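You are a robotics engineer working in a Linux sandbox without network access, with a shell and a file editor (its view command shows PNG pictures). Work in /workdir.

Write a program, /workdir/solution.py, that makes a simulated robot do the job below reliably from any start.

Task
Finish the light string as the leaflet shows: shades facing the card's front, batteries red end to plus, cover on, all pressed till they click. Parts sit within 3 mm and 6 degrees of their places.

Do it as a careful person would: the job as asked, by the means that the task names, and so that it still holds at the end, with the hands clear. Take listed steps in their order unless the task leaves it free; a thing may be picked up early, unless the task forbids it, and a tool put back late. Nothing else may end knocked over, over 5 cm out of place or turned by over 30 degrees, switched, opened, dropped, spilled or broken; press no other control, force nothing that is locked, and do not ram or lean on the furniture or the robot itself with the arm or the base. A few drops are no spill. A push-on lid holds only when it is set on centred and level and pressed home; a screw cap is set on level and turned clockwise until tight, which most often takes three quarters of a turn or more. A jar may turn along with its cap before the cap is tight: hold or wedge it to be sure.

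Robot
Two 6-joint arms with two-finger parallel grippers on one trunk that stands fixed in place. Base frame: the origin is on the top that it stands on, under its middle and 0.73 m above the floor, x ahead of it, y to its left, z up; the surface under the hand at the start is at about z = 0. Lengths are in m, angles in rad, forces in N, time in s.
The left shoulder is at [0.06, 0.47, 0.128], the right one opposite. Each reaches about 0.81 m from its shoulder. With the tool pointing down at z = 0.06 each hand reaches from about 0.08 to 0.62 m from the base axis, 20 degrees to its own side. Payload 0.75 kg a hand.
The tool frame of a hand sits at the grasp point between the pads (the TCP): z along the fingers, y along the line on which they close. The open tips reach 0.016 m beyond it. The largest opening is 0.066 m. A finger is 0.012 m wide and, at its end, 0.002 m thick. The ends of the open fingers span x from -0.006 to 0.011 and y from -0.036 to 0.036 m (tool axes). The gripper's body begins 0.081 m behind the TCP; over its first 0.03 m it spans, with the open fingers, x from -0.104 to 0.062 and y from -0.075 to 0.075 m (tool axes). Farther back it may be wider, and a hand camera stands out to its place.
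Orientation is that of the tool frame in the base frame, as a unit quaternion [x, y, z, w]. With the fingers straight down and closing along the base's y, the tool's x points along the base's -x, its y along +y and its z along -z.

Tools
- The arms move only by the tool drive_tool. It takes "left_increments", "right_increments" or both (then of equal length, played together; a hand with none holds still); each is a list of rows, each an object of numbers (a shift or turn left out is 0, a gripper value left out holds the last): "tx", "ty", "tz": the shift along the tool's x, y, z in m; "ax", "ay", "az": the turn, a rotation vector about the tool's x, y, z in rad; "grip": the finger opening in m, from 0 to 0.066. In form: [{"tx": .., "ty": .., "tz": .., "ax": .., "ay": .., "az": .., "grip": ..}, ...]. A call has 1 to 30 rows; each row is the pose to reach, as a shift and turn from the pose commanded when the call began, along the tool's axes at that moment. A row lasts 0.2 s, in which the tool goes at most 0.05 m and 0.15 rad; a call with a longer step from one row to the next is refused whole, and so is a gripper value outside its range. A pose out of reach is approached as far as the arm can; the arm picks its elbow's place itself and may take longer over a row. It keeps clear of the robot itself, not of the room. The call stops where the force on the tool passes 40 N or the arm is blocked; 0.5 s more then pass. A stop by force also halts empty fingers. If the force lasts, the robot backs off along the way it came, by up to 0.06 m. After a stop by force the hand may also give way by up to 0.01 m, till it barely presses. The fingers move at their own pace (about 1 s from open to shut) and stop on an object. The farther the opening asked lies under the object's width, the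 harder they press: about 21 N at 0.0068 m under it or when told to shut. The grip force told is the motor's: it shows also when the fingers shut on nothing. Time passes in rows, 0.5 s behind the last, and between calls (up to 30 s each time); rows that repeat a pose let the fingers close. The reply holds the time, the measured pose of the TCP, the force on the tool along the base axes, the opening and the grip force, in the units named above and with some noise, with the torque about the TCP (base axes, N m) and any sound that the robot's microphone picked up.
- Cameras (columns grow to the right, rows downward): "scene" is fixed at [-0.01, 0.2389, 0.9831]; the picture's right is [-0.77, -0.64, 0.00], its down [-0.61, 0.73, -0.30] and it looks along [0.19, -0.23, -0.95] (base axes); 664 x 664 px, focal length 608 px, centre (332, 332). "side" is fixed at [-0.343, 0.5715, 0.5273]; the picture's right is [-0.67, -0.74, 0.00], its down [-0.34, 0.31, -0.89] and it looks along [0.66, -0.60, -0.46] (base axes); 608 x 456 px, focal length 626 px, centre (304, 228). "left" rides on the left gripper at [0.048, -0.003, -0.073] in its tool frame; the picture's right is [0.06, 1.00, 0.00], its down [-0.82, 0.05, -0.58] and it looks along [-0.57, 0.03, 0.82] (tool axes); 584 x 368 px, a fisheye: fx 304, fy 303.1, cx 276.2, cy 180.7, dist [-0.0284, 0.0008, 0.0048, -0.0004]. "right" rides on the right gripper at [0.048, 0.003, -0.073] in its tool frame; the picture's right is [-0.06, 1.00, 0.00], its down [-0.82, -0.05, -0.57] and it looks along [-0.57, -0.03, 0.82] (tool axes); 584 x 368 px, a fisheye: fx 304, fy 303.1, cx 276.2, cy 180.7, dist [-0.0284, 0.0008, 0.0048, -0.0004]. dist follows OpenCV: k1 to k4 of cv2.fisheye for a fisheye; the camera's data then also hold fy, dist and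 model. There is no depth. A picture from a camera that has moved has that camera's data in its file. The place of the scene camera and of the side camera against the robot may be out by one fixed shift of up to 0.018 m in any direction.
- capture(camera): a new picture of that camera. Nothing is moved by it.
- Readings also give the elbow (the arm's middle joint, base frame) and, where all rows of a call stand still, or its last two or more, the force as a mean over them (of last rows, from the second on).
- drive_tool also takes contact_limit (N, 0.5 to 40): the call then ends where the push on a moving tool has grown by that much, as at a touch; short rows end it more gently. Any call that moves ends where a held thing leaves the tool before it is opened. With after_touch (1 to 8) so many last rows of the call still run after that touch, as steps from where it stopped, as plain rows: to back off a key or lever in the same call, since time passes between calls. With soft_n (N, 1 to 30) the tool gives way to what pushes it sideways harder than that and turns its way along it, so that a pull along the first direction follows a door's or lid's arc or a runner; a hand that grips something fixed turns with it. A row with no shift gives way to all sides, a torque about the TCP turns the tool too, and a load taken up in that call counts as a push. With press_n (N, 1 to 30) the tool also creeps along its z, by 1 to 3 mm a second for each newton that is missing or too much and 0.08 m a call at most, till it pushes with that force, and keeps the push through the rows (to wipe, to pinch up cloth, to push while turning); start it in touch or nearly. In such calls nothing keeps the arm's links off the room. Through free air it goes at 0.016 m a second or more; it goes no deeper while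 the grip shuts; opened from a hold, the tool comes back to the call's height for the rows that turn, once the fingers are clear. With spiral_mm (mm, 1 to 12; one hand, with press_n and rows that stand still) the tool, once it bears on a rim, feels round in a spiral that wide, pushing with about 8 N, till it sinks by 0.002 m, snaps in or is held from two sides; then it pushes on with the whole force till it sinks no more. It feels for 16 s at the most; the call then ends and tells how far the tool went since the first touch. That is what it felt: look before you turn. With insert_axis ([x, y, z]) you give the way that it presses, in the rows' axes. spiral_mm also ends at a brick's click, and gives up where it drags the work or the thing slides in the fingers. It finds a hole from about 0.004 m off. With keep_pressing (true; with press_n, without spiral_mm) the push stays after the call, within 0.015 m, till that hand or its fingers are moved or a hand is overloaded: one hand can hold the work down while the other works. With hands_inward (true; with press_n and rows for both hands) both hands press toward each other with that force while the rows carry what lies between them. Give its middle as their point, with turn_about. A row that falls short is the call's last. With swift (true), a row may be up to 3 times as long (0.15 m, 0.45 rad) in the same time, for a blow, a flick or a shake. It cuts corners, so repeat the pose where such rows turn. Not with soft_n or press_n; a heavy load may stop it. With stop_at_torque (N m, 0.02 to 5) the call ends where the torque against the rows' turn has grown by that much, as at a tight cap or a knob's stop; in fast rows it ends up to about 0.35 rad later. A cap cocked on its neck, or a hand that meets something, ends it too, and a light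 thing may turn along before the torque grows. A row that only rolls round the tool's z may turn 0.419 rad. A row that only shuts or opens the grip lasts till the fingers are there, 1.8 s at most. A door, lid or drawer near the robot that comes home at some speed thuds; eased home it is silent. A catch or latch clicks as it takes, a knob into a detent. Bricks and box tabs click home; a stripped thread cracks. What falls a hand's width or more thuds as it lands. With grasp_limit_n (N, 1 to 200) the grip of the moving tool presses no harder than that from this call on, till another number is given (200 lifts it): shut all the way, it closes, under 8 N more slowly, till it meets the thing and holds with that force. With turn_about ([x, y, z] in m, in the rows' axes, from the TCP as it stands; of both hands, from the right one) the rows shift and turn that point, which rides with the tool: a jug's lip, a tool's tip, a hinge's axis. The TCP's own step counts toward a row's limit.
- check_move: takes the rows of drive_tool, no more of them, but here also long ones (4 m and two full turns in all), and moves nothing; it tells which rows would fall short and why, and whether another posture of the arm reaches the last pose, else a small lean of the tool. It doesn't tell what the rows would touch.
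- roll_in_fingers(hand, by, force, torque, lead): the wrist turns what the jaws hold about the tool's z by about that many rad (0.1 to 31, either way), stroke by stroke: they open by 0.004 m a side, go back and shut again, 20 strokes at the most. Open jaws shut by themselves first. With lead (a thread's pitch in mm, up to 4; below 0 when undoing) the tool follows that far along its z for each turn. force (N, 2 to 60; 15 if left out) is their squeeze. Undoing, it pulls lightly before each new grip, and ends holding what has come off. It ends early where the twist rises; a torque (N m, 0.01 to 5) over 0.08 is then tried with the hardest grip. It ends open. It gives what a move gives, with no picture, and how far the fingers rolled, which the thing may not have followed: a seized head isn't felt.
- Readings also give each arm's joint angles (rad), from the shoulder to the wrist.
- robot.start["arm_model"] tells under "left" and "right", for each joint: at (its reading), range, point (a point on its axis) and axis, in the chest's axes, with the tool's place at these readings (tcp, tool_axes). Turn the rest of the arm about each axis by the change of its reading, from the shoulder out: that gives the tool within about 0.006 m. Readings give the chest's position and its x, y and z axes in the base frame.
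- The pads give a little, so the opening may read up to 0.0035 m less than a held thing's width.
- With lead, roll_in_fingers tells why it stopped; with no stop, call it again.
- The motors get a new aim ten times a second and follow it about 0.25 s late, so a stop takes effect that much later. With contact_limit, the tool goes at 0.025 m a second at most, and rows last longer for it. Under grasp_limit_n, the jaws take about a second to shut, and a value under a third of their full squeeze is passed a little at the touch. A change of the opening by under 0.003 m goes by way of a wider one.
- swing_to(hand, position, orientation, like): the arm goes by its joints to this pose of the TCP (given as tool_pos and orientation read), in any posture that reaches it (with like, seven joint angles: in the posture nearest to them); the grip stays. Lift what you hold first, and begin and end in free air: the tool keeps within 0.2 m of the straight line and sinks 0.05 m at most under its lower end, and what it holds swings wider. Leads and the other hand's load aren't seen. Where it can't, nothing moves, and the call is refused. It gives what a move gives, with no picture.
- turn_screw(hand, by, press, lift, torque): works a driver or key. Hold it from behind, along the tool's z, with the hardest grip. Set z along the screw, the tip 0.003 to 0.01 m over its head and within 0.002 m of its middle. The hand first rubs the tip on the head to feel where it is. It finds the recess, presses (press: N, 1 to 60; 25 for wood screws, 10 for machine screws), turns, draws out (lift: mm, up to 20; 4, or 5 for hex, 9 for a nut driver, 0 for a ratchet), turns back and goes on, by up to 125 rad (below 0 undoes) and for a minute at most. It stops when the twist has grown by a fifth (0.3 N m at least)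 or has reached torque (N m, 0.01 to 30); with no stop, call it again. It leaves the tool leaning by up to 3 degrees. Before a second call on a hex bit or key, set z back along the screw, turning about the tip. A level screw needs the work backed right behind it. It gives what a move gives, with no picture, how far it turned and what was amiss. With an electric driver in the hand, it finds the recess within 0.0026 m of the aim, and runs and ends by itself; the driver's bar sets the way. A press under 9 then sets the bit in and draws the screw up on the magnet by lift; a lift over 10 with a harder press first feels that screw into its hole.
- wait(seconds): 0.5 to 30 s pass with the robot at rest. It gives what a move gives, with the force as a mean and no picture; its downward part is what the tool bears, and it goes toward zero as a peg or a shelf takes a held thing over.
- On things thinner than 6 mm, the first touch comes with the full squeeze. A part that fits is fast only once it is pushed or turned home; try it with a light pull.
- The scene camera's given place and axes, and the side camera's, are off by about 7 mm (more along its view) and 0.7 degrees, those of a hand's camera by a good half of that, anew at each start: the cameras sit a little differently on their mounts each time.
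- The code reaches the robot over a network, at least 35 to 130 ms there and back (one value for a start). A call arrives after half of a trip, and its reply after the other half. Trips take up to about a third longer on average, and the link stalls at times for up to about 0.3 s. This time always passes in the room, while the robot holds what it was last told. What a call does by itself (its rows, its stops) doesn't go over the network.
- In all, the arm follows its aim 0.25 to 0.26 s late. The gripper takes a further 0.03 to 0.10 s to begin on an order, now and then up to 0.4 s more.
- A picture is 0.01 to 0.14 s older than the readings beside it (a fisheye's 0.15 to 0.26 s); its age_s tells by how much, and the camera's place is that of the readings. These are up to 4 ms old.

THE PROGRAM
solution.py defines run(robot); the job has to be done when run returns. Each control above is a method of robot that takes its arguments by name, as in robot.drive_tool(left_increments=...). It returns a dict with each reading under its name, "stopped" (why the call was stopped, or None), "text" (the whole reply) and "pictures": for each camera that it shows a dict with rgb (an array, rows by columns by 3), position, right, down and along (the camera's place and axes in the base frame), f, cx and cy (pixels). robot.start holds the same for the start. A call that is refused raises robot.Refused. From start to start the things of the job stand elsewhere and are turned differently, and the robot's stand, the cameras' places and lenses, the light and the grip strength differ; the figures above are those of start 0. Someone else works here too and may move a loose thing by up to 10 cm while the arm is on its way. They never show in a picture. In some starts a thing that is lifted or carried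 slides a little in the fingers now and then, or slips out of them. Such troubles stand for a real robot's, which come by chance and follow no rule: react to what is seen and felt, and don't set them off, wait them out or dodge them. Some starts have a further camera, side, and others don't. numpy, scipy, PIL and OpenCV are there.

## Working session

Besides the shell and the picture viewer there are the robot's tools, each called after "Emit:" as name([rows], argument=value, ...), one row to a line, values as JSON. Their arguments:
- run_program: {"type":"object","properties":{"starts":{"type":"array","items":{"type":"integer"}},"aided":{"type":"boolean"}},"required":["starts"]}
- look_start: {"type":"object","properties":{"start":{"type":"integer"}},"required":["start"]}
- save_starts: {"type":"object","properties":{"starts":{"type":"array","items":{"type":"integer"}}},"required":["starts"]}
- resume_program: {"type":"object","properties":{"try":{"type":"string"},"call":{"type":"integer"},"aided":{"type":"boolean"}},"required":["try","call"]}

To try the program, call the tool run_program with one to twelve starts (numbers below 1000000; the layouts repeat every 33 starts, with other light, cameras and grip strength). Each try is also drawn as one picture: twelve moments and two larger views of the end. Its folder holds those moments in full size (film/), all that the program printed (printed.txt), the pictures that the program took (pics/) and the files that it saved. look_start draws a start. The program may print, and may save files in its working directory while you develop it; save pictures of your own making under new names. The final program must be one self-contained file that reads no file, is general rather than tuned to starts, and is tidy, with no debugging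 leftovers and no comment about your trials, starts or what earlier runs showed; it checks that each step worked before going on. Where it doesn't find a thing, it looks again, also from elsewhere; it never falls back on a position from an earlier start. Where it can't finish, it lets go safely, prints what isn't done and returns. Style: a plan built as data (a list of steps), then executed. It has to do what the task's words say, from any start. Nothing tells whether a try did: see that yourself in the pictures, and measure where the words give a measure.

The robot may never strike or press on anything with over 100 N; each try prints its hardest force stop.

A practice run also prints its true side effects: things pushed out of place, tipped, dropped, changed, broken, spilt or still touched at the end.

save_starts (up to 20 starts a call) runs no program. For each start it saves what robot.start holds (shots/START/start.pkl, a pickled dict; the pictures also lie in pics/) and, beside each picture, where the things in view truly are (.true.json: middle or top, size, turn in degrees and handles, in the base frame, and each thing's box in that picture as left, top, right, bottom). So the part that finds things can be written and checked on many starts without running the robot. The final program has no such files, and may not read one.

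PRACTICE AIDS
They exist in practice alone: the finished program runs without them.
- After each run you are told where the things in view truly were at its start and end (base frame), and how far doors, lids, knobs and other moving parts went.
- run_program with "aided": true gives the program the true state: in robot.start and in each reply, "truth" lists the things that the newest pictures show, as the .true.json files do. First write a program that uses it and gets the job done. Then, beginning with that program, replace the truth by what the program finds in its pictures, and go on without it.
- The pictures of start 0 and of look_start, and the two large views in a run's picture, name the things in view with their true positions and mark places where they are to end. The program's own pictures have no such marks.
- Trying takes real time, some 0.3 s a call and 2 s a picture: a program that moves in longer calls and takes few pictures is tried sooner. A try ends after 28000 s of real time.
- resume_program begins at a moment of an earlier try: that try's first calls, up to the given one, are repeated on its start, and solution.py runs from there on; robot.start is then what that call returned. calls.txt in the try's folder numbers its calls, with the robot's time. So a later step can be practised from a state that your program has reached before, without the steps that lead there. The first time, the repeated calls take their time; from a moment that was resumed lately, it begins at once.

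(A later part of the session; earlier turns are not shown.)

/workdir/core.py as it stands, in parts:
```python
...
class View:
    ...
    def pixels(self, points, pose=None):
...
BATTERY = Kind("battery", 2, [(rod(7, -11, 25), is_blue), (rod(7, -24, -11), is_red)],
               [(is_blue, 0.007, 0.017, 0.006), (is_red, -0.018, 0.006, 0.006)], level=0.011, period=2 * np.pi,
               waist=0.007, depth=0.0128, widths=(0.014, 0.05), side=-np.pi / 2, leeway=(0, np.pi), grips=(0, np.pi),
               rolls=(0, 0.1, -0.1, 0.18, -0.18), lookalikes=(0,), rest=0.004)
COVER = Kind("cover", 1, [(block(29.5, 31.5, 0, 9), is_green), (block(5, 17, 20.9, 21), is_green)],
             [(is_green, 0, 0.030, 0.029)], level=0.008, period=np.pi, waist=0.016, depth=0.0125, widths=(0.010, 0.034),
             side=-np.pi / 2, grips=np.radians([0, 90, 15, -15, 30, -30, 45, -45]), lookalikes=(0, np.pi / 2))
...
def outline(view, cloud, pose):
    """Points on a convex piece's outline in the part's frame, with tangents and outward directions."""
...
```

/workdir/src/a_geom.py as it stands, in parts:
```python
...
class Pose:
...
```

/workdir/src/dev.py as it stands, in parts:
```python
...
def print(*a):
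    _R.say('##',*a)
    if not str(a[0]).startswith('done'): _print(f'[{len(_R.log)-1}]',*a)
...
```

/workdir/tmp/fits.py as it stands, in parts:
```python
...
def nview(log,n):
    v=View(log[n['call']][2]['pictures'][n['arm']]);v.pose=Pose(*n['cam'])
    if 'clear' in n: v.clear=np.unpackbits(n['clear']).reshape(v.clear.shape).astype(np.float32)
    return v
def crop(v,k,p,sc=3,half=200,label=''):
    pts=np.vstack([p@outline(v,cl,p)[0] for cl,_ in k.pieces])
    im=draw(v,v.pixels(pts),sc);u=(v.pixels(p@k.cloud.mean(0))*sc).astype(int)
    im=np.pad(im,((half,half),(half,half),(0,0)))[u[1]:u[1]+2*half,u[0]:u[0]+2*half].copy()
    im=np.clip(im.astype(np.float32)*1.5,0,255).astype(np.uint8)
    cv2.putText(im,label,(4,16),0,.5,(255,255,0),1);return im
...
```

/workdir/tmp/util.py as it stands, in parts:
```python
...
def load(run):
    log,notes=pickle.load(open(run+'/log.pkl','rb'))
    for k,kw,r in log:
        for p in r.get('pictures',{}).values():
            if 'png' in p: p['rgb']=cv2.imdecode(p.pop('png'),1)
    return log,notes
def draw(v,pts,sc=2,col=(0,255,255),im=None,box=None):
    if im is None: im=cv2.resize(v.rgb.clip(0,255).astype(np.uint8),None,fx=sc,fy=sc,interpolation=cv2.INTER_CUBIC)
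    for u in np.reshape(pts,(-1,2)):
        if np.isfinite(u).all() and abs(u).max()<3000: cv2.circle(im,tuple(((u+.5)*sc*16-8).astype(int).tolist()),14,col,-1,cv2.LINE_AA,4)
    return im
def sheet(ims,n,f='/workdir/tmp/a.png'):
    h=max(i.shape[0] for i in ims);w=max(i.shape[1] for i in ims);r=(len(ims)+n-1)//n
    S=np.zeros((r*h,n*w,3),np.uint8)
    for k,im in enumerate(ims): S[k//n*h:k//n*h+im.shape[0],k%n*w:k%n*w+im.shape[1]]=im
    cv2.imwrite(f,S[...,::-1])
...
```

Emit:
run_program(starts=[0,1,3,10,19,2])

```text
start 0: the program ran to its end; ended at 771 s after 709 calls; force stops 0; side effects: none; picture: runs/013_start0/film.png
truly, at the start (base frame, m): pumpkin shade middle [0.231, 0.269, 0.02], turned 175.0 degrees; ghost shade middle [0.17, -0.234, 0.022], turned -85.0 degrees; cauldron shade middle [0.157, 0.301, 0.017], turned -120.0 degrees; pumpkin shade middle [0.412, -0.254, 0.02], turned -137.0 degrees; ghost shade middle [0.374, 0.323, 0.022], turned 52.0 degrees; cauldron shade middle [0.312, 0.223, 0.017], turned -76.0 degrees; battery middle [0.287, -0.287, 0.011], turned -90.0 degrees; battery middle [0.327, -0.287, 0.011], turned -90.0 degrees; battery cover middle [0.151, -0.359, 0.011], turned -103.0 degrees; light string card middle [0.275, -0.01, 0.024], turned -90.0 degrees; leaflet middle [0.528, 0.077, 0.133], turned -86.0 degrees; ball of twine middle [0.274, 0.428, 0.036], turned -111.0 degrees
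truly, at the end (base frame, m): pumpkin shade middle [0.254, 0.151, 0.036], turned -89.0 degrees; ghost shade middle [0.254, -0.033, 0.038], turned -90.0 degrees; cauldron shade middle [0.254, 0.059, 0.033], turned -121.0 degrees; pumpkin shade middle [0.298, 0.013, 0.036], turned -90.0 degrees; ghost shade middle [0.298, 0.105, 0.038], turned -90.0 degrees; cauldron shade middle [0.298, -0.079, 0.033], turned -135.0 degrees; battery middle [0.261, -0.147, 0.022], turned -93.0 degrees; battery middle [0.291, -0.147, 0.022], turned -91.0 degrees; battery cover middle [0.275, -0.147, 0.035], turned -90.0 degrees; ball of twine middle [0.274, 0.428, 0.036], turned -111.0 degrees; leaflet middle [0.528, 0.077, 0.133], turned -86.0 degrees
[207] fit a ghost on bulb 2: the left hand does not reach [0.4 0.3 0.1]
[450] fit the rear battery: the right hand was stopped: stopped in row 6 (right hand): the held thing left the tool; the commanded pose is now the measured one
[610] fit the cover: the cover is not in the fingers as it should be
[617] make the hands free: the cover is not in the fingers as it should be
[619] fit the cover: the right hand was stopped: stopped in row 1 (right hand): the held thing left the tool; the commanded pose is now the measured one
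[644] fit the cover: the right hand was stopped: stopped in row 4 (right hand): the held thing left the tool; the commanded pose is now the measured one
[705] fit the cover: no loose cover is to be seen
[709] NOT DONE: fit the cover
calls 710 pics 83 cpu 27

start 1: the program ran to its end; ended at 805 s after 725 calls; force stops 0; side effects: none; picture: runs/013_start1/film.png
truly, at the start (base frame, m): pumpkin shade middle [0.146, 0.265, 0.02], turned -43.0 degrees; ghost shade middle [0.21, -0.197, 0.022], turned -134.0 degrees; cauldron shade middle [0.177, 0.36, 0.017], turned -145.0 degrees; pumpkin shade middle [0.307, -0.327, 0.02], turned -57.0 degrees; ghost shade middle [0.319, 0.349, 0.022], turned 9.0 degrees; cauldron shade middle [0.413, 0.227, 0.017], turned 30.0 degrees; battery middle [0.287, -0.237, 0.011], turned -90.0 degrees; battery middle [0.327, -0.237, 0.011], turned -90.0 degrees; battery cover middle [0.177, -0.312, 0.011], turned -90.0 degrees; light string card middle [0.275, 0.04, 0.024], turned -90.0 degrees; leaflet middle [0.541, -0.091, 0.133], turned -97.0 degrees; ball of twine middle [0.248, 0.487, 0.036], turned -96.0 degrees
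truly, at the end (base frame, m): pumpkin shade middle [0.253, 0.201, 0.036], turned -89.0 degrees; ghost shade middle [0.253, 0.017, 0.038], turned -89.0 degrees; cauldron shade middle [0.253, 0.109, 0.033], turned -130.0 degrees; pumpkin shade middle [0.297, 0.063, 0.036], turned -90.0 degrees; ghost shade middle [0.297, 0.155, 0.038], turned -90.0 degrees; cauldron shade middle [0.297, -0.029, 0.033], turned 31.0 degrees; battery middle [0.29, -0.097, 0.022], turned -91.0 degrees; battery middle [0.259, -0.097, 0.022], turned -90.0 degrees; battery cover middle [0.275, -0.097, 0.034], turned 90.0 degrees; ball of twine middle [0.248, 0.487, 0.036], turned -96.0 degrees; leaflet middle [0.541, -0.091, 0.133], turned -97.0 degrees
[594] fit the cover: the right hand has no clear way to [ 0.3 -0.1  0.1]
calls 726 pics 68 cpu 17

start 3: the program ran to its end; ended at 682 s after 572 calls; force stops 0; side effects: none; picture: runs/013_start3/film.png
truly, at the start (base frame, m): pumpkin shade middle [0.112, 0.116, 0.02], turned -97.0 degrees; ghost shade middle [0.177, -0.238, 0.022], turned -6.0 degrees; cauldron shade middle [0.171, 0.228, 0.017], turned -170.0 degrees; pumpkin shade middle [0.209, -0.311, 0.02], turned 18.0 degrees; ghost shade middle [0.305, 0.278, 0.022], turned -62.0 degrees; cauldron shade middle [0.235, 0.251, 0.017], turned -60.0 degrees; battery middle [0.287, -0.287, 0.011], turned -90.0 degrees; battery middle [0.327, -0.287, 0.011], turned -90.0 degrees; battery cover middle [0.197, -0.444, 0.011], turned -177.0 degrees; leaflet middle [0.52, 0.019, 0.133], turned -94.0 degrees; light string card middle [0.275, -0.01, 0.024], turned -90.0 degrees; ball of twine middle [0.204, 0.41, 0.036], turned -80.0 degrees
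truly, at the end (base frame, m): pumpkin shade middle [0.253, 0.151, 0.036], turned -90.0 degrees; ghost shade middle [0.253, -0.033, 0.038], turned -89.0 degrees; cauldron shade middle [0.253, 0.059, 0.033], turned -168.0 degrees; pumpkin shade middle [0.297, 0.013, 0.036], turned -90.0 degrees; ghost shade middle [0.297, 0.105, 0.038], turned -90.0 degrees; cauldron shade middle [0.297, -0.079, 0.033], turned -60.0 degrees; battery middle [0.29, -0.146, 0.029], turned -91.0 degrees; battery middle [0.385, -0.47, 0.007], turned 173.0 degrees; battery cover middle [0.197, -0.444, 0.011], turned -177.0 degrees; ball of twine middle [0.204, 0.41, 0.036], turned -80.0 degrees
[440] fit the rear battery: the battery is not on its place
[492] fit the rear battery: the battery is not in the fingers as it should be
[542] fit the rear battery: the battery is not in the fingers as it should be
[549] make the hands free: the battery is not in the fingers as it should be
[563] fit the rear battery: the battery is not in the fingers as it should be
[570] make the hands free: the battery is not in the fingers as it should be
[572] NOT DONE: fit the rear battery
[572] NOT DONE: fit the front battery
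[572] NOT DONE: fit the cover
calls 573 pics 62 cpu 13

start 10: the program ran to its end; ended at 545 s after 449 calls; force stops 0; side effects: none; picture: runs/013_start10/film.png
truly, at the start (base frame, m): pumpkin shade middle [0.105, 0.201, 0.02], turned -35.0 degrees; ghost shade middle [0.217, -0.259, 0.022], turned -27.0 degrees; cauldron shade middle [0.177, 0.223, 0.017], turned -117.0 degrees; pumpkin shade middle [0.233, -0.399, 0.02], turned -102.0 degrees; ghost shade middle [0.325, 0.233, 0.022], turned -48.0 degrees; cauldron shade middle [0.414, 0.19, 0.017], turned -61.0 degrees; battery middle [0.287, -0.287, 0.011], turned -90.0 degrees; battery middle [0.327, -0.287, 0.011], turned -90.0 degrees; battery cover middle [0.133, -0.266, 0.011], turned -60.0 degrees; leaflet middle [0.478, -0.091, 0.133], turned -99.0 degrees; light string card middle [0.275, -0.01, 0.024], turned -90.0 degrees; ball of twine middle [0.234, 0.445, 0.036], turned -99.0 degrees
truly, at the end (base frame, m): pumpkin shade middle [0.253, 0.15, 0.036], turned -90.0 degrees; ghost shade middle [0.253, -0.034, 0.038], turned -90.0 degrees; cauldron shade middle [0.253, 0.058, 0.033], turned -118.0 degrees; pumpkin shade middle [0.297, 0.012, 0.036], turned -91.0 degrees; ghost shade middle [0.297, 0.104, 0.038], turned -91.0 degrees; cauldron shade middle [0.297, -0.08, 0.033], turned -122.0 degrees; battery middle [0.29, -0.148, 0.022], turned -90.0 degrees; battery middle [0.327, -0.287, 0.011], turned -90.0 degrees; battery cover middle [0.133, -0.266, 0.011], turned -60.0 degrees; ball of twine middle [0.234, 0.445, 0.036], turned -99.0 degrees; leaflet middle [0.478, -0.091, 0.133], turned -99.0 degrees
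[439] fit the front battery: the battery cannot be gripped where it is
[441] fit the front battery: the battery cannot be gripped where it is
[443] fit the front battery: the battery cannot be gripped where it is
[445] fit the front battery: the battery cannot be gripped where it is
[449] NOT DONE: fit the front battery
[449] NOT DONE: fit the cover
calls 450 pics 46 cpu 12

start 19: the program ran to its end; ended at 792 s after 718 calls; force stops 0; side effects: none; picture: runs/013_start19/film.png
truly, at the start (base frame, m): pumpkin shade middle [0.084, 0.206, 0.02], turned -105.0 degrees; ghost shade middle [0.102, -0.169, 0.022], turned -90.0 degrees; cauldron shade middle [0.144, 0.356, 0.017], turned -81.0 degrees; pumpkin shade middle [0.346, -0.357, 0.02], turned -127.0 degrees; ghost shade middle [0.224, 0.404, 0.022], turned -67.0 degrees; cauldron shade middle [0.339, 0.275, 0.017], turned -78.0 degrees; battery middle [0.237, -0.237, 0.011], turned -90.0 degrees; battery middle [0.277, -0.237, 0.011], turned -90.0 degrees; battery cover middle [0.094, -0.342, 0.011], turned -27.0 degrees; light string card middle [0.225, 0.04, 0.024], turned -90.0 degrees; leaflet middle [0.49, 0.036, 0.133], turned -86.0 degrees; ball of twine middle [0.232, 0.534, 0.036], turned -88.0 degrees
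truly, at the end (base frame, m): pumpkin shade middle [0.203, 0.2, 0.036], turned -90.0 degrees; ghost shade middle [0.203, 0.016, 0.038], turned -89.0 degrees; cauldron shade middle [0.203, 0.108, 0.033], turned -37.0 degrees; pumpkin shade middle [0.247, 0.062, 0.036], turned -90.0 degrees; ghost shade middle [0.247, 0.154, 0.038], turned -91.0 degrees; cauldron shade middle [0.247, -0.03, 0.033], turned -140.0 degrees; battery middle [0.24, -0.098, 0.022], turned -92.0 degrees; battery middle [0.245, -0.1, 0.035], turned -92.0 degrees; battery cover middle [0.094, -0.342, 0.011], turned -27.0 degrees; ball of twine middle [0.232, 0.534, 0.036], turned -88.0 degrees
[558] fit the rear battery: the battery is not on its place
[600] fit the rear battery: the battery is not on its place
[657] fit the rear battery: no loose battery is to be seen
[714] fit the rear battery: no loose battery is to be seen
[718] NOT DONE: fit the rear battery
[718] NOT DONE: fit the front battery
[718] NOT DONE: fit the cover
calls 719 pics 85 cpu 22

start 2: the program ran to its end; ended at 656 s after 586 calls; force stops 0; side effects: none; picture: runs/013_start2/film.png
truly, at the start (base frame, m): pumpkin shade middle [0.109, 0.184, 0.02], turned -67.0 degrees; ghost shade middle [0.177, -0.17, 0.022], turned -92.0 degrees; cauldron shade middle [0.144, 0.299, 0.017], turned -124.0 degrees; pumpkin shade middle [0.385, -0.305, 0.02], turned -139.0 degrees; ghost shade middle [0.347, 0.28, 0.022], turned -68.0 degrees; cauldron shade middle [0.409, 0.266, 0.017], turned -99.0 degrees; battery middle [0.287, -0.287, 0.011], turned -90.0 degrees; battery middle [0.326, -0.282, 0.011], turned -90.0 degrees; battery cover middle [0.17, -0.382, 0.011], turned -90.0 degrees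; light string card middle [0.275, -0.01, 0.024], turned -90.0 degrees; leaflet middle [0.607, -0.002, 0.133], turned -89.0 degrees; ball of twine middle [0.296, 0.409, 0.036], turned -95.0 degrees
truly, at the end (base frame, m): pumpkin shade middle [0.254, 0.151, 0.036], turned -90.0 degrees; ghost shade middle [0.254, -0.033, 0.038], turned -90.0 degrees; cauldron shade middle [0.254, 0.059, 0.033], turned -125.0 degrees; pumpkin shade middle [0.298, 0.013, 0.036], turned -90.0 degrees; ghost shade middle [0.298, 0.105, 0.038], turned -90.0 degrees; cauldron shade middle [0.298, -0.079, 0.033], turned -99.0 degrees; battery middle [0.292, -0.141, 0.029], turned -106.0 degrees; battery middle [0.362, -0.474, 0.007], turned 174.0 degrees; battery cover middle [0.17, -0.382, 0.011], turned -90.0 degrees; ball of twine middle [0.296, 0.409, 0.036], turned -95.0 degrees
[463] fit the rear battery: the battery is not on its place
[511] fit the rear battery: the battery is not in the fingers as it should be
[557] fit the rear battery: the battery is not in the fingers as it should be
[564] make the hands free: the battery is not in the fingers as it should be
[578] fit the rear battery: the battery is not in the fingers as it should be
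[584] make the hands free: the battery is not in the fingers as it should be
[586] NOT DONE: fit the rear battery
[586] NOT DONE: fit the front battery
[586] NOT DONE: fit the cover
calls 587 pics 61 cpu 12
```

```bash
cd /workdir; t(){ awk -v a=$2 -v b=$3 '{n=substr($1,2)+0; if(n>=a&&n<=b)print}' runs/$1/trace.txt | grep -v "  card" | cut -c1-${4:-230}; }; declare -f t > tmp/t.sh; t 013_start3 385 495; echo; t 013_start2 425 465; echo;  t 013_start19 520 560
```

```text
[389]   grip 0 -> 0.0125
[390] SET_ON right [ 281.6 -152.1   14.5] yaw -0.2 
[393]    fit measure_load battery share 0.61 moved [  -1.1 -101.3   13.7   -4.6   -0.     4.7] at [-1.4 -0.  24.5]
[397]    fit measure_load battery share 0.61 moved [  2.6 -13.6 -28.3  -0.1  -1.1   0. ] at [-1.5 -1.1 24.5]
[416]   lower False left 3.3 miss [-1.1 -0.9 -3.3] z [52.9 50.4 47.6 46.2 43.6 43.1 42.2 41.8 40.7] Fz [1.1 1.2 1.8 1.5 1.1 1.1 1.2 0.8 1.8 4.2 5.9 6.8]
[418]   grip 0.022 -> 0.0216
[419] PRESS right battery [ 282.8 -151.1   17.8] yaw -0.2 [ 281.6 -152.1   14.5] yaw -0.2 
[435]   lower False left 8.1 miss [-3.  -2.4 -8.1] z [54.2 53.4 52.8 52.7 52.4 52.2 52.1 52.1] Fz [ 0.8  1.4  6.3  7.1  7.8 13.  15.2 18.2]
[440]    fit inspect battery share 0.31 moved [  4.2   0.8 -73.6   1.9   1.3  -4.2] at [ 283.4 -150.8   10.3]
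[440] ## fit the rear battery: the battery is not on its place
[440] RECOVER
[442] STUDY right battery [ 317.1 -291.6    4. ] yaw 0.0
[445]    fit locate battery share 0.53 moved [-0.1  0.  -2.  -0.1 -1.3 -0.5] at [ 317.  -298.9    3.5]
[446] PICK battery [ 317.  -298.9    3.5] yaw -0.1 right [ 317.  -298.9    3.5] yaw -0.1 
[449]    fit locate battery share 0.72 moved [-0.4 -0.  -2.5 -0.3  6.6 -2.7] at [ 316.7 -292.2    0.8]
[453]   grip 0 -> 0.0128
[454] SET_ON right [ 281.6 -152.1   14.5] yaw -0.2 
[457]    fit measure_load battery share 0.71 moved [ -0.4 -14.3  -1.1   1.2  -0.2  -1.4] at [ 4.4 -0.2 18.4]
[462]    fit measure_load battery share 0.66 moved [-0.4 64.5 -6.   0.6 -0.   0.6] at [ 5.1 -0.2 19. ]
[469]   lower False left 19.5 miss [ -0.6  -0.5 -19.5] z [53.6 53.1 52.7 52.2] Fz [ 9.7 13.5 15.6 18.3]
[474]    fit measure_load battery share 0.52 moved [ -4.1 160.  -18.6   1.4  -0.3  -0.7] at [ 6.5 -0.5 18.3]
[485]   lower False left 16.8 miss [  0.1   1.8 -16.8] z [52.8 51.9 51.1 49.8] Fz [10.  10.2 11.8 14.9]
[492]    fit measure_load battery share 0.16 moved [-0.1 10.9  1.2  0.6 -0.5 -5.1] at [ 7.1 -1.  13.2]
[492] ## fit the rear battery: the battery is not in the fingers as it should be
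[492] RECOVER
[495] SET_DOWN right right

[438]   lower False left -0.4 miss [-0.8 -0.1  0.4] z [51.1 49.3 47.6 46.  44.8 43.8 43.  41.6 40.8] Fz [ 0.5  2.1  1.6  2.1  2.7  0.8  1.4  2.4  4.2  5.7  5.4  6.2 10.6]
[440]   grip 0.022 -> 0.0219
[441] PRESS right battery [ 288.6 -143.5   14. ] yaw -1.1 [ 287.8 -143.7   14.5] yaw -1.1 
[458]   lower False left 7.2 miss [-3.2 -1.5 -7.2] z [58.3 57.5 53.6 53.2 52.8 52.6 52.6 52.5 52.4] Fz [ 1.3  1.3  1.4  5.7  6.3 10.2 11.8 15.3 19.8]
[463]    fit inspect battery share 0.32 moved [   4.     1.5 -125.7    2.7    0.5   -1.6] at [ 290.6 -143.2   12.9]
[463] ## fit the rear battery: the battery is not on its place
[463] RECOVER
[465] STUDY right battery [ 321.5 -281.     4. ] yaw 0.0

[529]   lower False left 5.6 miss [-0.5 -1.5 -5.6] z [54.1 52.  50.4 48.2 46.3 44.1 43.1 42.9 42.3] Fz [1.7 1.3 1.9 2.6 2.  2.2 2.7 4.4 6.2 8.2]
[531]   grip 0.022 -> 0.0217
[532] PRESS right battery [251.7 -90.9  20.1] yaw -0.4 [251.2 -92.5  14.5] yaw -0.2 
[553]   lower False left 7.4 miss [-1.8 -1.3 -7.4] z [56.3 54.3 52.8 52.4 52.2 52.  51.6 51.6] Fz [ 1.9  1.7  2.7  5.6  7.2 11.3 15.4 19.3]
[558]    fit inspect battery share 0.37 moved [   2.5    1.1 -100.6    1.9   -0.1   -0.6] at [253.  -92.6  13.9]
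[558] ## fit the rear battery: the battery is not on its place
[558] RECOVER
[560] STUDY right battery [ 286.7 -235.9    4. ] yaw 0.0
```

```bash
cd /workdir; . tmp/t.sh; t 013_start3 372 390; t 013_start2 395 425;t 013_start19 490 520; cat tmp/fits.py; rm -f tmp/a.png;  python3 - <<'E'
exec(open('/workdir/tmp/util.py').read())
ims=[]
for run,cs in (('013_start3',(393,397,423,440)),('013_start2',(417,445,463)),('013_start19',(558,))):
    log,notes=load('runs/'+run)
    caps=[i for i,l in enumerate(log) if l[0]=='capture']
    for c in cs:
        c=min(caps,key=lambda i:abs(i-c));print(run,c)
        ims.append(cv2.resize(log[c][2]['pictures']['right']['rgb'][20:280,140:420],None,fx=1.4,fy=1.4,interpolation=cv2.INTER_CUBIC))
sheet([np.clip((i/255.)**.7*255,0,255).astype(np.uint8) for i in ims],4)
E
```

```text
[372]   grip 0.0501 -> 0.0502
[376]    fit inspect cauldron share 0.84 moved [-8.9 12.9  3.3 -0.8 -0.2  0.5] at [288.1 -83.9  16.5]
[376] INSPECT [ 0.   0.   0.  -0.8 -0.2  0.5]
[376] ## done: fit a cauldron on bulb 6
[376] STUDY right battery [ 279.1 -291.6    4. ] yaw 0.0
[379]    fit locate battery share 0.95 moved [-0.3  0.   0.5  2.4  0.8 -1.9] at [ 279.5 -290.8    2.1]
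[380] PICK battery [ 279.5 -290.8    2.1] yaw 0.0 right [ 279.5 -290.8    2.1] yaw 0.0 
[383]    fit locate battery share 0.74 moved [-0.5  0.  -5.7 -1.7 -0.5  0.3] at [ 277.8 -291.2    2.3]
[389]   grip 0 -> 0.0125
[390] SET_ON right [ 281.6 -152.1   14.5] yaw -0.2 
[397]    fit locate battery share 0.97 moved [ -0.1  -0.  -13.4  -0.7   1.2  -2. ] at [ 284.8 -281.8    2. ]
[398] PICK battery [ 284.8 -281.8    2. ] yaw -0.8 right [ 284.8 -281.8    2. ] yaw -0.8 
[401]    fit locate battery share 0.76 moved [-0.3  0.  -4.8 -1.7  0.4  0.5] at [ 283.1 -281.4    2.5]
[411]   grip 0 -> 0.0131
[412] SET_ON right [ 287.8 -143.7   14.5] yaw -1.1 
[415]    fit measure_load battery share 0.53 moved [ -0.1 -53.3 -10.5  -5.2  -0.9   3.5] at [-2.  -0.9 23.3]
[418]    fit measure_load battery share 0.64 moved [  1.  -55.1 -12.1  -2.2  -0.3   2.6] at [-4.2 -1.2 25.9]
[490]    fit inspect cauldron share 0.83 moved [-5.9  9.2  7.  -0.7 -0.1  0.5] at [257.7 -24.1  16.5]
[490] INSPECT [ 0.   0.   0.  -0.7 -0.1  0.5]
[490] ## done: fit a cauldron on bulb 6
[490] STUDY right battery [ 248.7 -233.9    4. ] yaw 0.0
[495]    fit locate battery share 0.87 moved [-0.2 -0.  -0.7  2.9  0.8 -2.5] at [ 249.6 -231.1    1.5]
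[496] PICK battery [ 249.6 -231.1    1.5] yaw -0.0 right [ 249.6 -231.1    1.5] yaw -0.0 
[499]    fit locate battery share 0.81 moved [-0.4 -0.  -5.1 -1.6 -1.   0.3] at [ 248.  -232.2    1.8]
[509]   grip 0 -> 0.0125
[510] SET_ON right [251.2 -92.5  14.5] yaw -0.2 
[513]    fit measure_load battery share 0.49 moved [  0.  -53.4 -14.1  -2.7  -0.6   2.1] at [ 0.5 -0.6 21.9]
[516]    fit measure_load battery share 0.62 moved [  0.6 -45.6  -8.1  -1.1  -0.2   1.5] at [-0.6 -0.8 23.3]
# usage: fits.py run [by] [kind] [calls..]: overlay of fitted outlines
exec(open('/workdir/tmp/util.py').read())
KD={k.name:k for k in KINDS}
def nview(log,n):
    v=View(log[n['call']][2]['pictures'][n['arm']]);v.pose=Pose(*n['cam'])
    if 'clear' in n: v.clear=np.unpackbits(n['clear']).reshape(v.clear.shape).astype(np.float32)
    return v
def crop(v,k,p,sc=3,half=200,label=''):
    pts=np.vstack([p@outline(v,cl,p)[0] for cl,_ in k.pieces])
    im=draw(v,v.pixels(pts),sc);u=(v.pixels(p@k.cloud.mean(0))*sc).astype(int)
    im=np.pad(im,((half,half),(half,half),(0,0)))[u[1]:u[1]+2*half,u[0]:u[0]+2*half].copy()
    im=np.clip(im.astype(np.float32)*1.5,0,255).astype(np.uint8)
    cv2.putText(im,label,(4,16),0,.5,(255,255,0),1);return im
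if __name__=='__main__':
    run=glob.glob(f'/workdir/runs/{sys.argv[1]}*')[0];log,notes=load(run)
    sel=sys.argv[2:]
    ims=[]
    for n in notes:
        if n['t']=='fit' and all((n['kind'].startswith(s) or n['by'].startswith(s) or (s[0].isdigit() and int(s.split('-')[0])<=n['call']<=int(s.split('-')[-1]))) for s in sel):
            ims.append(crop(nview(log,n),KD[n['kind']],Pose(*n['pose']),2 if n['kind']=='cover' else 3 if n['by']!='measure_load' else 2,label=f"{n['call']} {n['by']} {n['share']:.2f}"))
    sheet(ims[:12],4)
013_start3 393
013_start3 397
013_start3 423
013_start3 440
013_start2 418
013_start2 445
013_start2 463
013_start19 558
```

View /workdir/tmp/a.png

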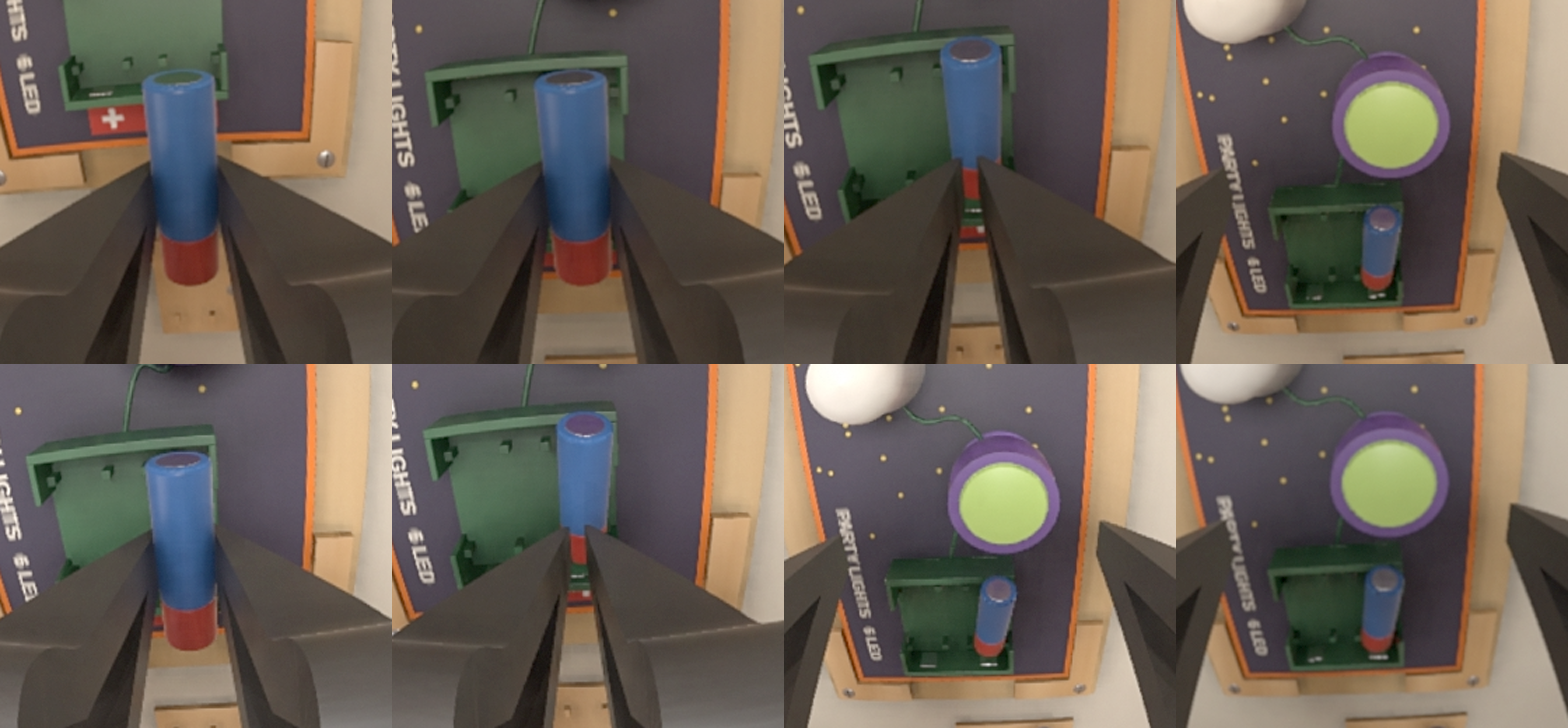

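```bash
cd /workdir; rm -f tmp/a.png;  python3 - <<'E'
import sys
__name__='x'
exec(open('/workdir/tmp/fits.py').read())
ims=[]
for run,cs in (('013_start3',(383,397)),('013_start2',(418,)),('013_start19',(516,)),('013_start1',None),('013_start10',None)):
    log,notes=load('runs/'+run)
    ns=[n for n in notes if n['t']=='fit' and n['kind']=='battery' and (n['call'] in cs if cs else n['by']=='measure_load')]
    if not cs:
        print(run,[(n['call'],(n['pose'][1]*1000).round(1)) for n in ns]); ns=ns[1:2]
    for n in ns:
        ims.append(crop(nview(log,n),BATTERY,Pose(*n['pose']),3,270,label=f"{run} {n['call']} {n['by']} {n['share']:.2f}")[:,100:-100])
sheet(ims,6)
E
```

```text
013_start1 [(435, array([ 3.9, -0.3, 19.3])), (440, array([ 3.9, -0.2, 19.2])), (501, array([ 2.5, -0.3, 19.9])), (510, array([ 2.7, -0.2, 19.6]))]
013_start10 [(389, array([ 3.6, -0.4, 18.4])), (397, array([ 4.1, -0.2, 17.7]))]
```

View /workdir/tmp/a.png

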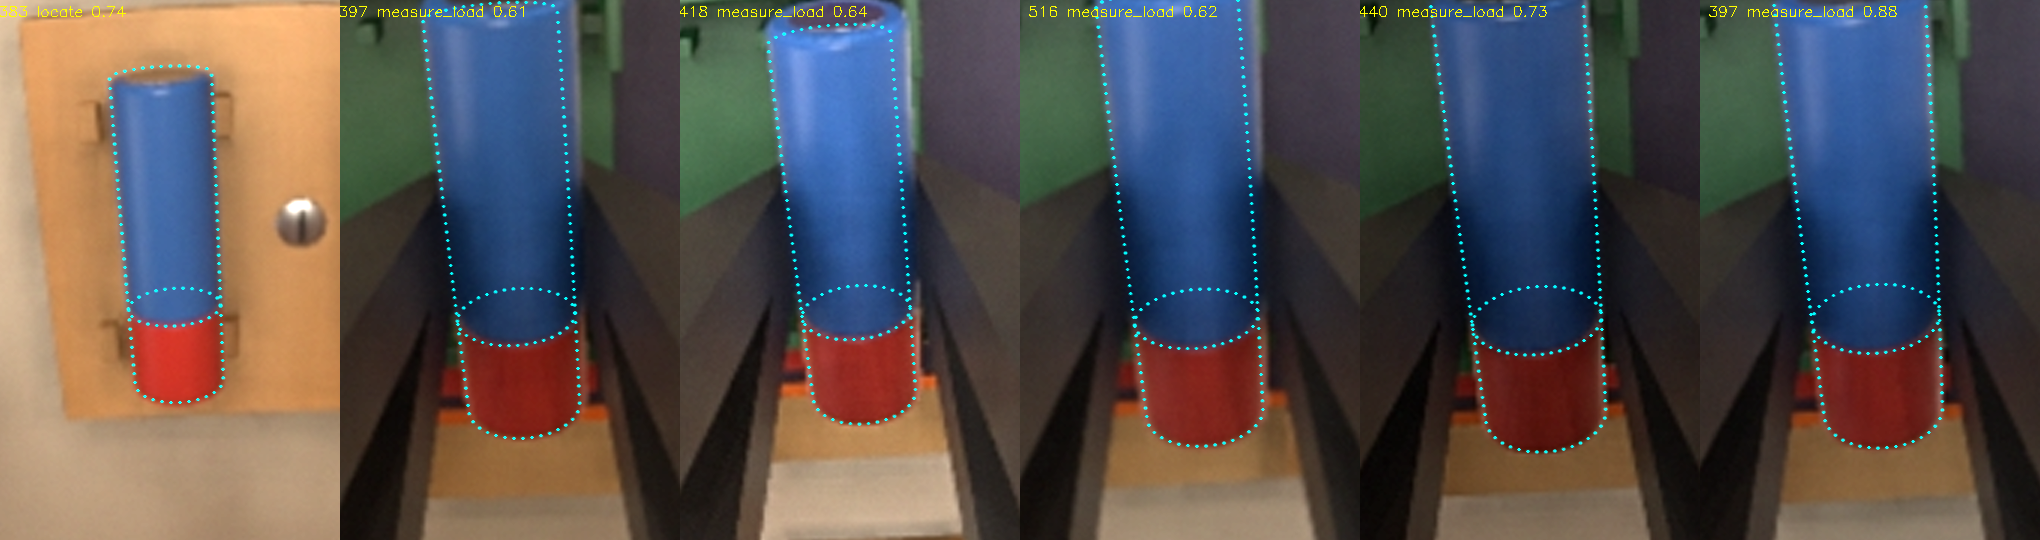

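```bash
cd /workdir; . tmp/t.sh; t 013_start0 195 210 160;  echo; t 013_start0 440 470 200; echo ...; t 013_start0 585 710 200 | grep -v "^\[[0-9]*\] stock" | head -70; echo; t 013_start1 560 730 200
```

```text
[200]    fit locate ghost share 0.88 moved [  0.5   0.7 -29.4  -0.5   0.3   0.8] at [382.4 334.3   1.1]
[200]    face shown 0.00 turn 178.0 yaw 179.5
[203]    fit locate ghost share 0.87 moved [-0.7  0.4 49.9  0.9 -1.7  0.4] at [383.2 332.6   1.5]
[203]    face shown 0.54 turn 137.9 yaw 142.2
[204] PICK ghost [383.2 332.6   1.5] yaw 142.2 left [383.2 332.6   1.5] yaw 142.2 
[207]    fit locate ghost share 0.86 moved [ -0.5  -1.7 144.9   0.4   0.5   0.6] at [383.6 333.1   2.2]
[207] ## fit a ghost on bulb 2: the left hand does not reach [0.4 0.3 0.1]
[207] RECOVER

[441]    fit locate battery share 0.95 moved [-0.2  0.   6.8  1.3  1.7 -2.2] at [ 300.9 -276.1    1.8]
[442] PICK battery [ 300.9 -276.1    1.8] yaw 0.4 right [ 300.9 -276.1    1.8] yaw 0.4 
[445]    fit locate battery share 0.81 moved [-0.4 -0.  -3.3 -0.4 -0.6 -0.5] at [ 300.5 -276.7    1.3]
[449]   grip 0 -> 0.0132
[450]     ['stopped in row 6 (right hand): the held thing left the tool; the commanded pose is now the measured one']
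[450] ## fit the rear battery: the right hand was stopped: stopped in row 6 (right hand): the held thing left the tool; the commanded pose is now the measured one
[450] RECOVER
[452] STUDY right battery [ 339.6 -281.8    4. ] yaw 0.0
[455]    fit locate battery share 0.59 moved [-0.  -0.   4.7  0.5 -0.8 -1.3] at [ 338.1 -282.7    2.7]
[456] PICK battery [ 338.1 -282.7    2.7] yaw 0.3 right [ 338.1 -282.7    2.7] yaw 0.3 
[459]    fit locate battery share 0.75 moved [-0.4 -0.  -3.6 -0.9  5.  -3.4] at [ 337.2 -277.7   -0.7]
[468]   grip 0 -> 0.0132
[469] SET_ON right [ 301.5 -138.2   14.5] yaw 0.3 
...
[588]    fit inspect battery share 0.65 moved [  3.8  -0.7 -46.6   0.1   1.2  -0. ] at [ 271.6 -137.2   14.5]
[588] INSPECT [  0.    0.  -46.6   0.1   1.2  -0. ]
[588] ## done: fit the front battery
[588] STUDY right cover [ 161.6 -347.8    0. ] yaw 165.0
[591]    fit locate cover share 0.93 moved [ 1.3  0.5 45.   0.4 -1.6 -1.8] at [ 162.1 -351.4   -1.8]
[591]    fit locate cover share 0.41 moved [ 0.7 -0.2 44.8 -1.1 -0.2 -3.9] at [ 160.6 -350.    -3.9]
[598] PICK cover [ 162.1 -351.4   -1.8] yaw 167.6 right [ 162.1 -351.4   -1.8] yaw -12.4 
[601]    fit locate cover share 0.84 moved [ 3.7  2.1 -3.4  0.6  1.1  0.5] at [ 162.7 -350.3   -1.4]
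[601]    fit locate cover share 0.55 moved [-0.1  0.3 -1.6 -1.7 -7.1 -6.5] at [ 160.3 -358.4   -8.4]
[605]   grip 0 -> 0.0092
[606] SET_DOWN right right
[610]    fit measure_load cover share 0.14 moved [-0.4 -6.   0.7  1.5 -0.2  1.6] at [11.4 -0.2 28.6]
[610] ## fit the cover: the cover is not in the fingers as it should be
[610] RECOVER
[613] SET_DOWN right right
[617]    fit measure_load cover share 0.00 moved [0. 0. 0. 0. 0. 0.] at [10.  0. 27.]
[617] ## make the hands free: the cover is not in the fingers as it should be
[617] SEARCH cover
[619]     ['stopped in row 1 (right hand): the held thing left the tool; the commanded pose is now the measured one']
[619] ## fit the cover: the right hand was stopped: stopped in row 1 (right hand): the held thing left the tool; the commanded pose is now the measured one
[619] RECOVER
[622]   grip 0.008 -> 0.0079
[623] SEARCH cover
[627] STUDY right cover [  57.6 -145.8    0. ] yaw 82.5
[631]    fit locate cover share 0.87 moved [-0.8  1.3 25.8  3.1 -1.1 -2. ] at [  58.7 -148.9   -2. ]
[631]    fit locate cover share 0.52 moved [-0.4 -1.2 26.4 -2.8  3.   7. ] at [  52.8 -144.8    7. ]
[632] PICK cover [  58.7 -148.9   -2. ] yaw 84.0 right [  58.7 -148.9   -2. ] yaw 84.0 
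[635]    fit locate cover share 0.86 moved [-1.3  1.8 -0.3 -0.   0.4  0.1] at [  58.7 -148.6   -1.9]
[635]    fit locate cover share 0.49 moved [-0.1 -0.1  0.5 -1.3  0.2 -8.4] at [  57.4 -148.7  -10.3]
[639]   grip 0 -> 0.0091
[640] SET_ON right [ 286.5 -138.3   22.5] yaw 0.3 
[643]    fit measure_load cover share 0.76 moved [-1.5 18.1  0.6  0.  -0.2  6.6] at [ 3.2 -0.2 35.1]
[644]     ['stopped in row 4 (right hand): the held thing left the tool; the commanded pose is now the measured one']
[644] ## fit the cover: the right hand was stopped: stopped in row 4 (right hand): the held thing left the tool; the commanded pose is now the measured one
[644] RECOVER
[646] SEARCH cover
[705] ## fit the cover: no loose cover is to be seen
[705] RECOVER
[709] ## NOT DONE: fit the cover

[560] PICK cover [ 177.7 -320.    -1.8] yaw -0.1 right [ 177.7 -320.    -1.8] yaw -0.1 
[564]    fit locate cover share 0.87 moved [-0.2 -0.6  1.9  0.4  2.4  0.6] at [ 178.1 -317.6   -1.2]
[564]    fit locate cover share 0.51 moved [ 0.   0.1  1.3  0.8 -1.6 -9. ] at [ 178.5 -321.6  -10.8]
[568]   grip 0 -> 0.0311
[569] SET_DOWN right right
[573]    fit measure_load cover share 0.96 moved [-4.7 -5.8  2.1  0.3 -0.1  0.9] at [-3.2 -0.1 27.9]
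[579]   lower False left -1.4 miss [1.1 1.5 1.4] z [32.1 28.9 26.3 23.2 21.7] Fz [1.8 1.4 1.2 1.2 8.3]
[581]   grip 0.0451 -> 0.0449
[583] PICK cover [  98.9 -181.5    0. ] yaw -0.5 right [  98.9 -181.5    0. ] yaw 179.5 
[586]    fit locate cover share 0.83 moved [-1.8 -1.2  2.7  0.4 -1.8 -1.6] at [  99.3 -183.2   -1.6]
[586]    fit locate cover share 0.48 moved [-0.2 -0.3  1.4  0.6  4.1 -9.6] at [  99.5 -177.3   -9.6]
[590]   grip 0 -> 0.0089
[591] SET_ON right [ 277.1 -105.4   22.5] yaw -0.2 
[594] ## fit the cover: the right hand has no clear way to [ 0.3 -0.1  0.1]
[594] RECOVER
[596] SET_DOWN right right
[600]    fit measure_load cover share 0.81 moved [ 5.8 35.  -0.6  1.8 -0.3 -0.7] at [ 5.  -0.3 27.8]
[607]   lower False left -1.9 miss [ 0.4 -0.3  1.9] z [35.5 31.7 28.  26.  24.  23.2] Fz [ 1.7  1.5  1.8  0.8  3.7 11.7]
[609]   grip 0.0229 -> 0.0231
[611] PICK cover [  79.6 -179.6    0. ] yaw 44.1 right [  79.6 -179.6    0. ] yaw 44.1 
[614]    fit locate cover share 0.88 moved [ -0.9  -0.8 -10.1  -1.5   0.4  -1.6] at [  78.1 -179.1   -1.6]
[614]    fit locate cover share 0.30 moved [  0.1  -0.1 -10.6   1.1   1.1  -0.1] at [  80.7 -178.5   -0.1]
[618]   grip 0 -> 0.0089
[619] SET_ON right [ 277.1 -105.4   22.5] yaw -0.2 
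[622]    fit measure_load cover share 0.75 moved [ 6.5 38.8 -3.3  0.  -0.2 -0.9] at [ 3.2 -0.2 27.6]
[629]    fit measure_load cover share 0.80 moved [  2.1 -19.5   2.7  -1.1  -0.    0.2] at [ 2.1 -0.2 27.8]
[643]   lower False left 4.8 miss [-0.5 -1.1 -4.8] z [59.4 58.  55.1 53.1 53.  53.  51.9] Fz [2.1 1.8 1.4 2.5 4.3 6.1 6.5]
[648]    fit measure_load cover share 0.81 moved [  3.5 -21.5   2.6  -0.3  -0.    0.1] at [ 1.8 -0.2 27.9]
[660]   lower False left 5.1 miss [-0.2 -1.  -5.1] z [57.8 55.3 53.9 52.5 52. ] Fz [2.4 0.9 1.3 4.3 7.1]
[665]    fit measure_load cover share 0.79 moved [ 5.6 -7.3 -4.1 -0.1 -0.2 -0.3] at [ 1.8 -0.3 27.6]
[680]   lower False left 4.8 miss [-0.5 -1.1 -4.8] z [59.8 57.5 56.4 53.7 52.3 51.9 51.7 51.3] Fz [1.2 1.2 1.9 0.  2.8 4.9 5.7 7.6]
[683]    fit measure_load cover share 0.76 moved [  9.3 -18.3   2.8  -0.1  -0.   -0.1] at [ 1.6 -0.4 27.5]
[696]   lower False left 4.7 miss [-1.9 -1.3 -4.7] z [57.6 55.6 53.4 52.8 52.2 50.9] Fz [2.  1.8 1.7 3.3 6.1 8. ]
[700]    fit measure_load cover share 0.74 moved [  0.1 -20.1   4.8  -0.    0.   -0.2] at [ 1.6 -0.4 27.3]
[717]     ['heard: snap']
[717]   lower True left -0.5 miss [-1.1 -0.2  0.5] z [58.1 56.  53.6 52.6 51.5 48.6 47.2 46.4 45.4] Fz [1.7 1.8 2.5 2.  2.3 2.7 2.9 3.6 6.5 7.6]
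[719]   grip 0.023 -> 0.0231
[723]    fit inspect cover share 0.90 moved [100.9   1.1  -1.3  -0.2  -3.6  -1. ] at [ 277.  -109.    21.5]
[723] INSPECT [ 0.   0.  -1.4 -0.2 -3.6 -1. ]
[723] ## done: fit the cover
```

```bash
cd /workdir; rm -f tmp/a.png;  python3 - <<'E'
import sys
__name__='x'
exec(open('/workdir/tmp/fits.py').read())
ims=[]
for run in ('013_start0','013_start1'):
    log,notes=load('runs/'+run)
    ns=[n for n in notes if n['t']=='fit' and n['kind']=='cover']
    best={}
    for n in ns:
        if n['call'] not in best or n['share']>best[n['call']]['share']: best[n['call']]=n
    for n in list(best.values())[:10]:
        v=nview(log,n);k=COVER;p=Pose(*n['pose'])
        pts=np.vstack([p@outline(v,cl,p)[0] for cl,_ in k.pieces])
        im=draw(v,v.pixels(pts),1)[0:330,100:480]
        im=(255*(im/255)**.7).astype(np.uint8)
        cv2.putText(im,f"{run[-1]} {n['call']} {n['by']} {n['share']:.2f}",(4,16),0,.5,(255,255,0),1);ims.append(im)
sheet(ims,5)
E
```

```text
(no output)
```

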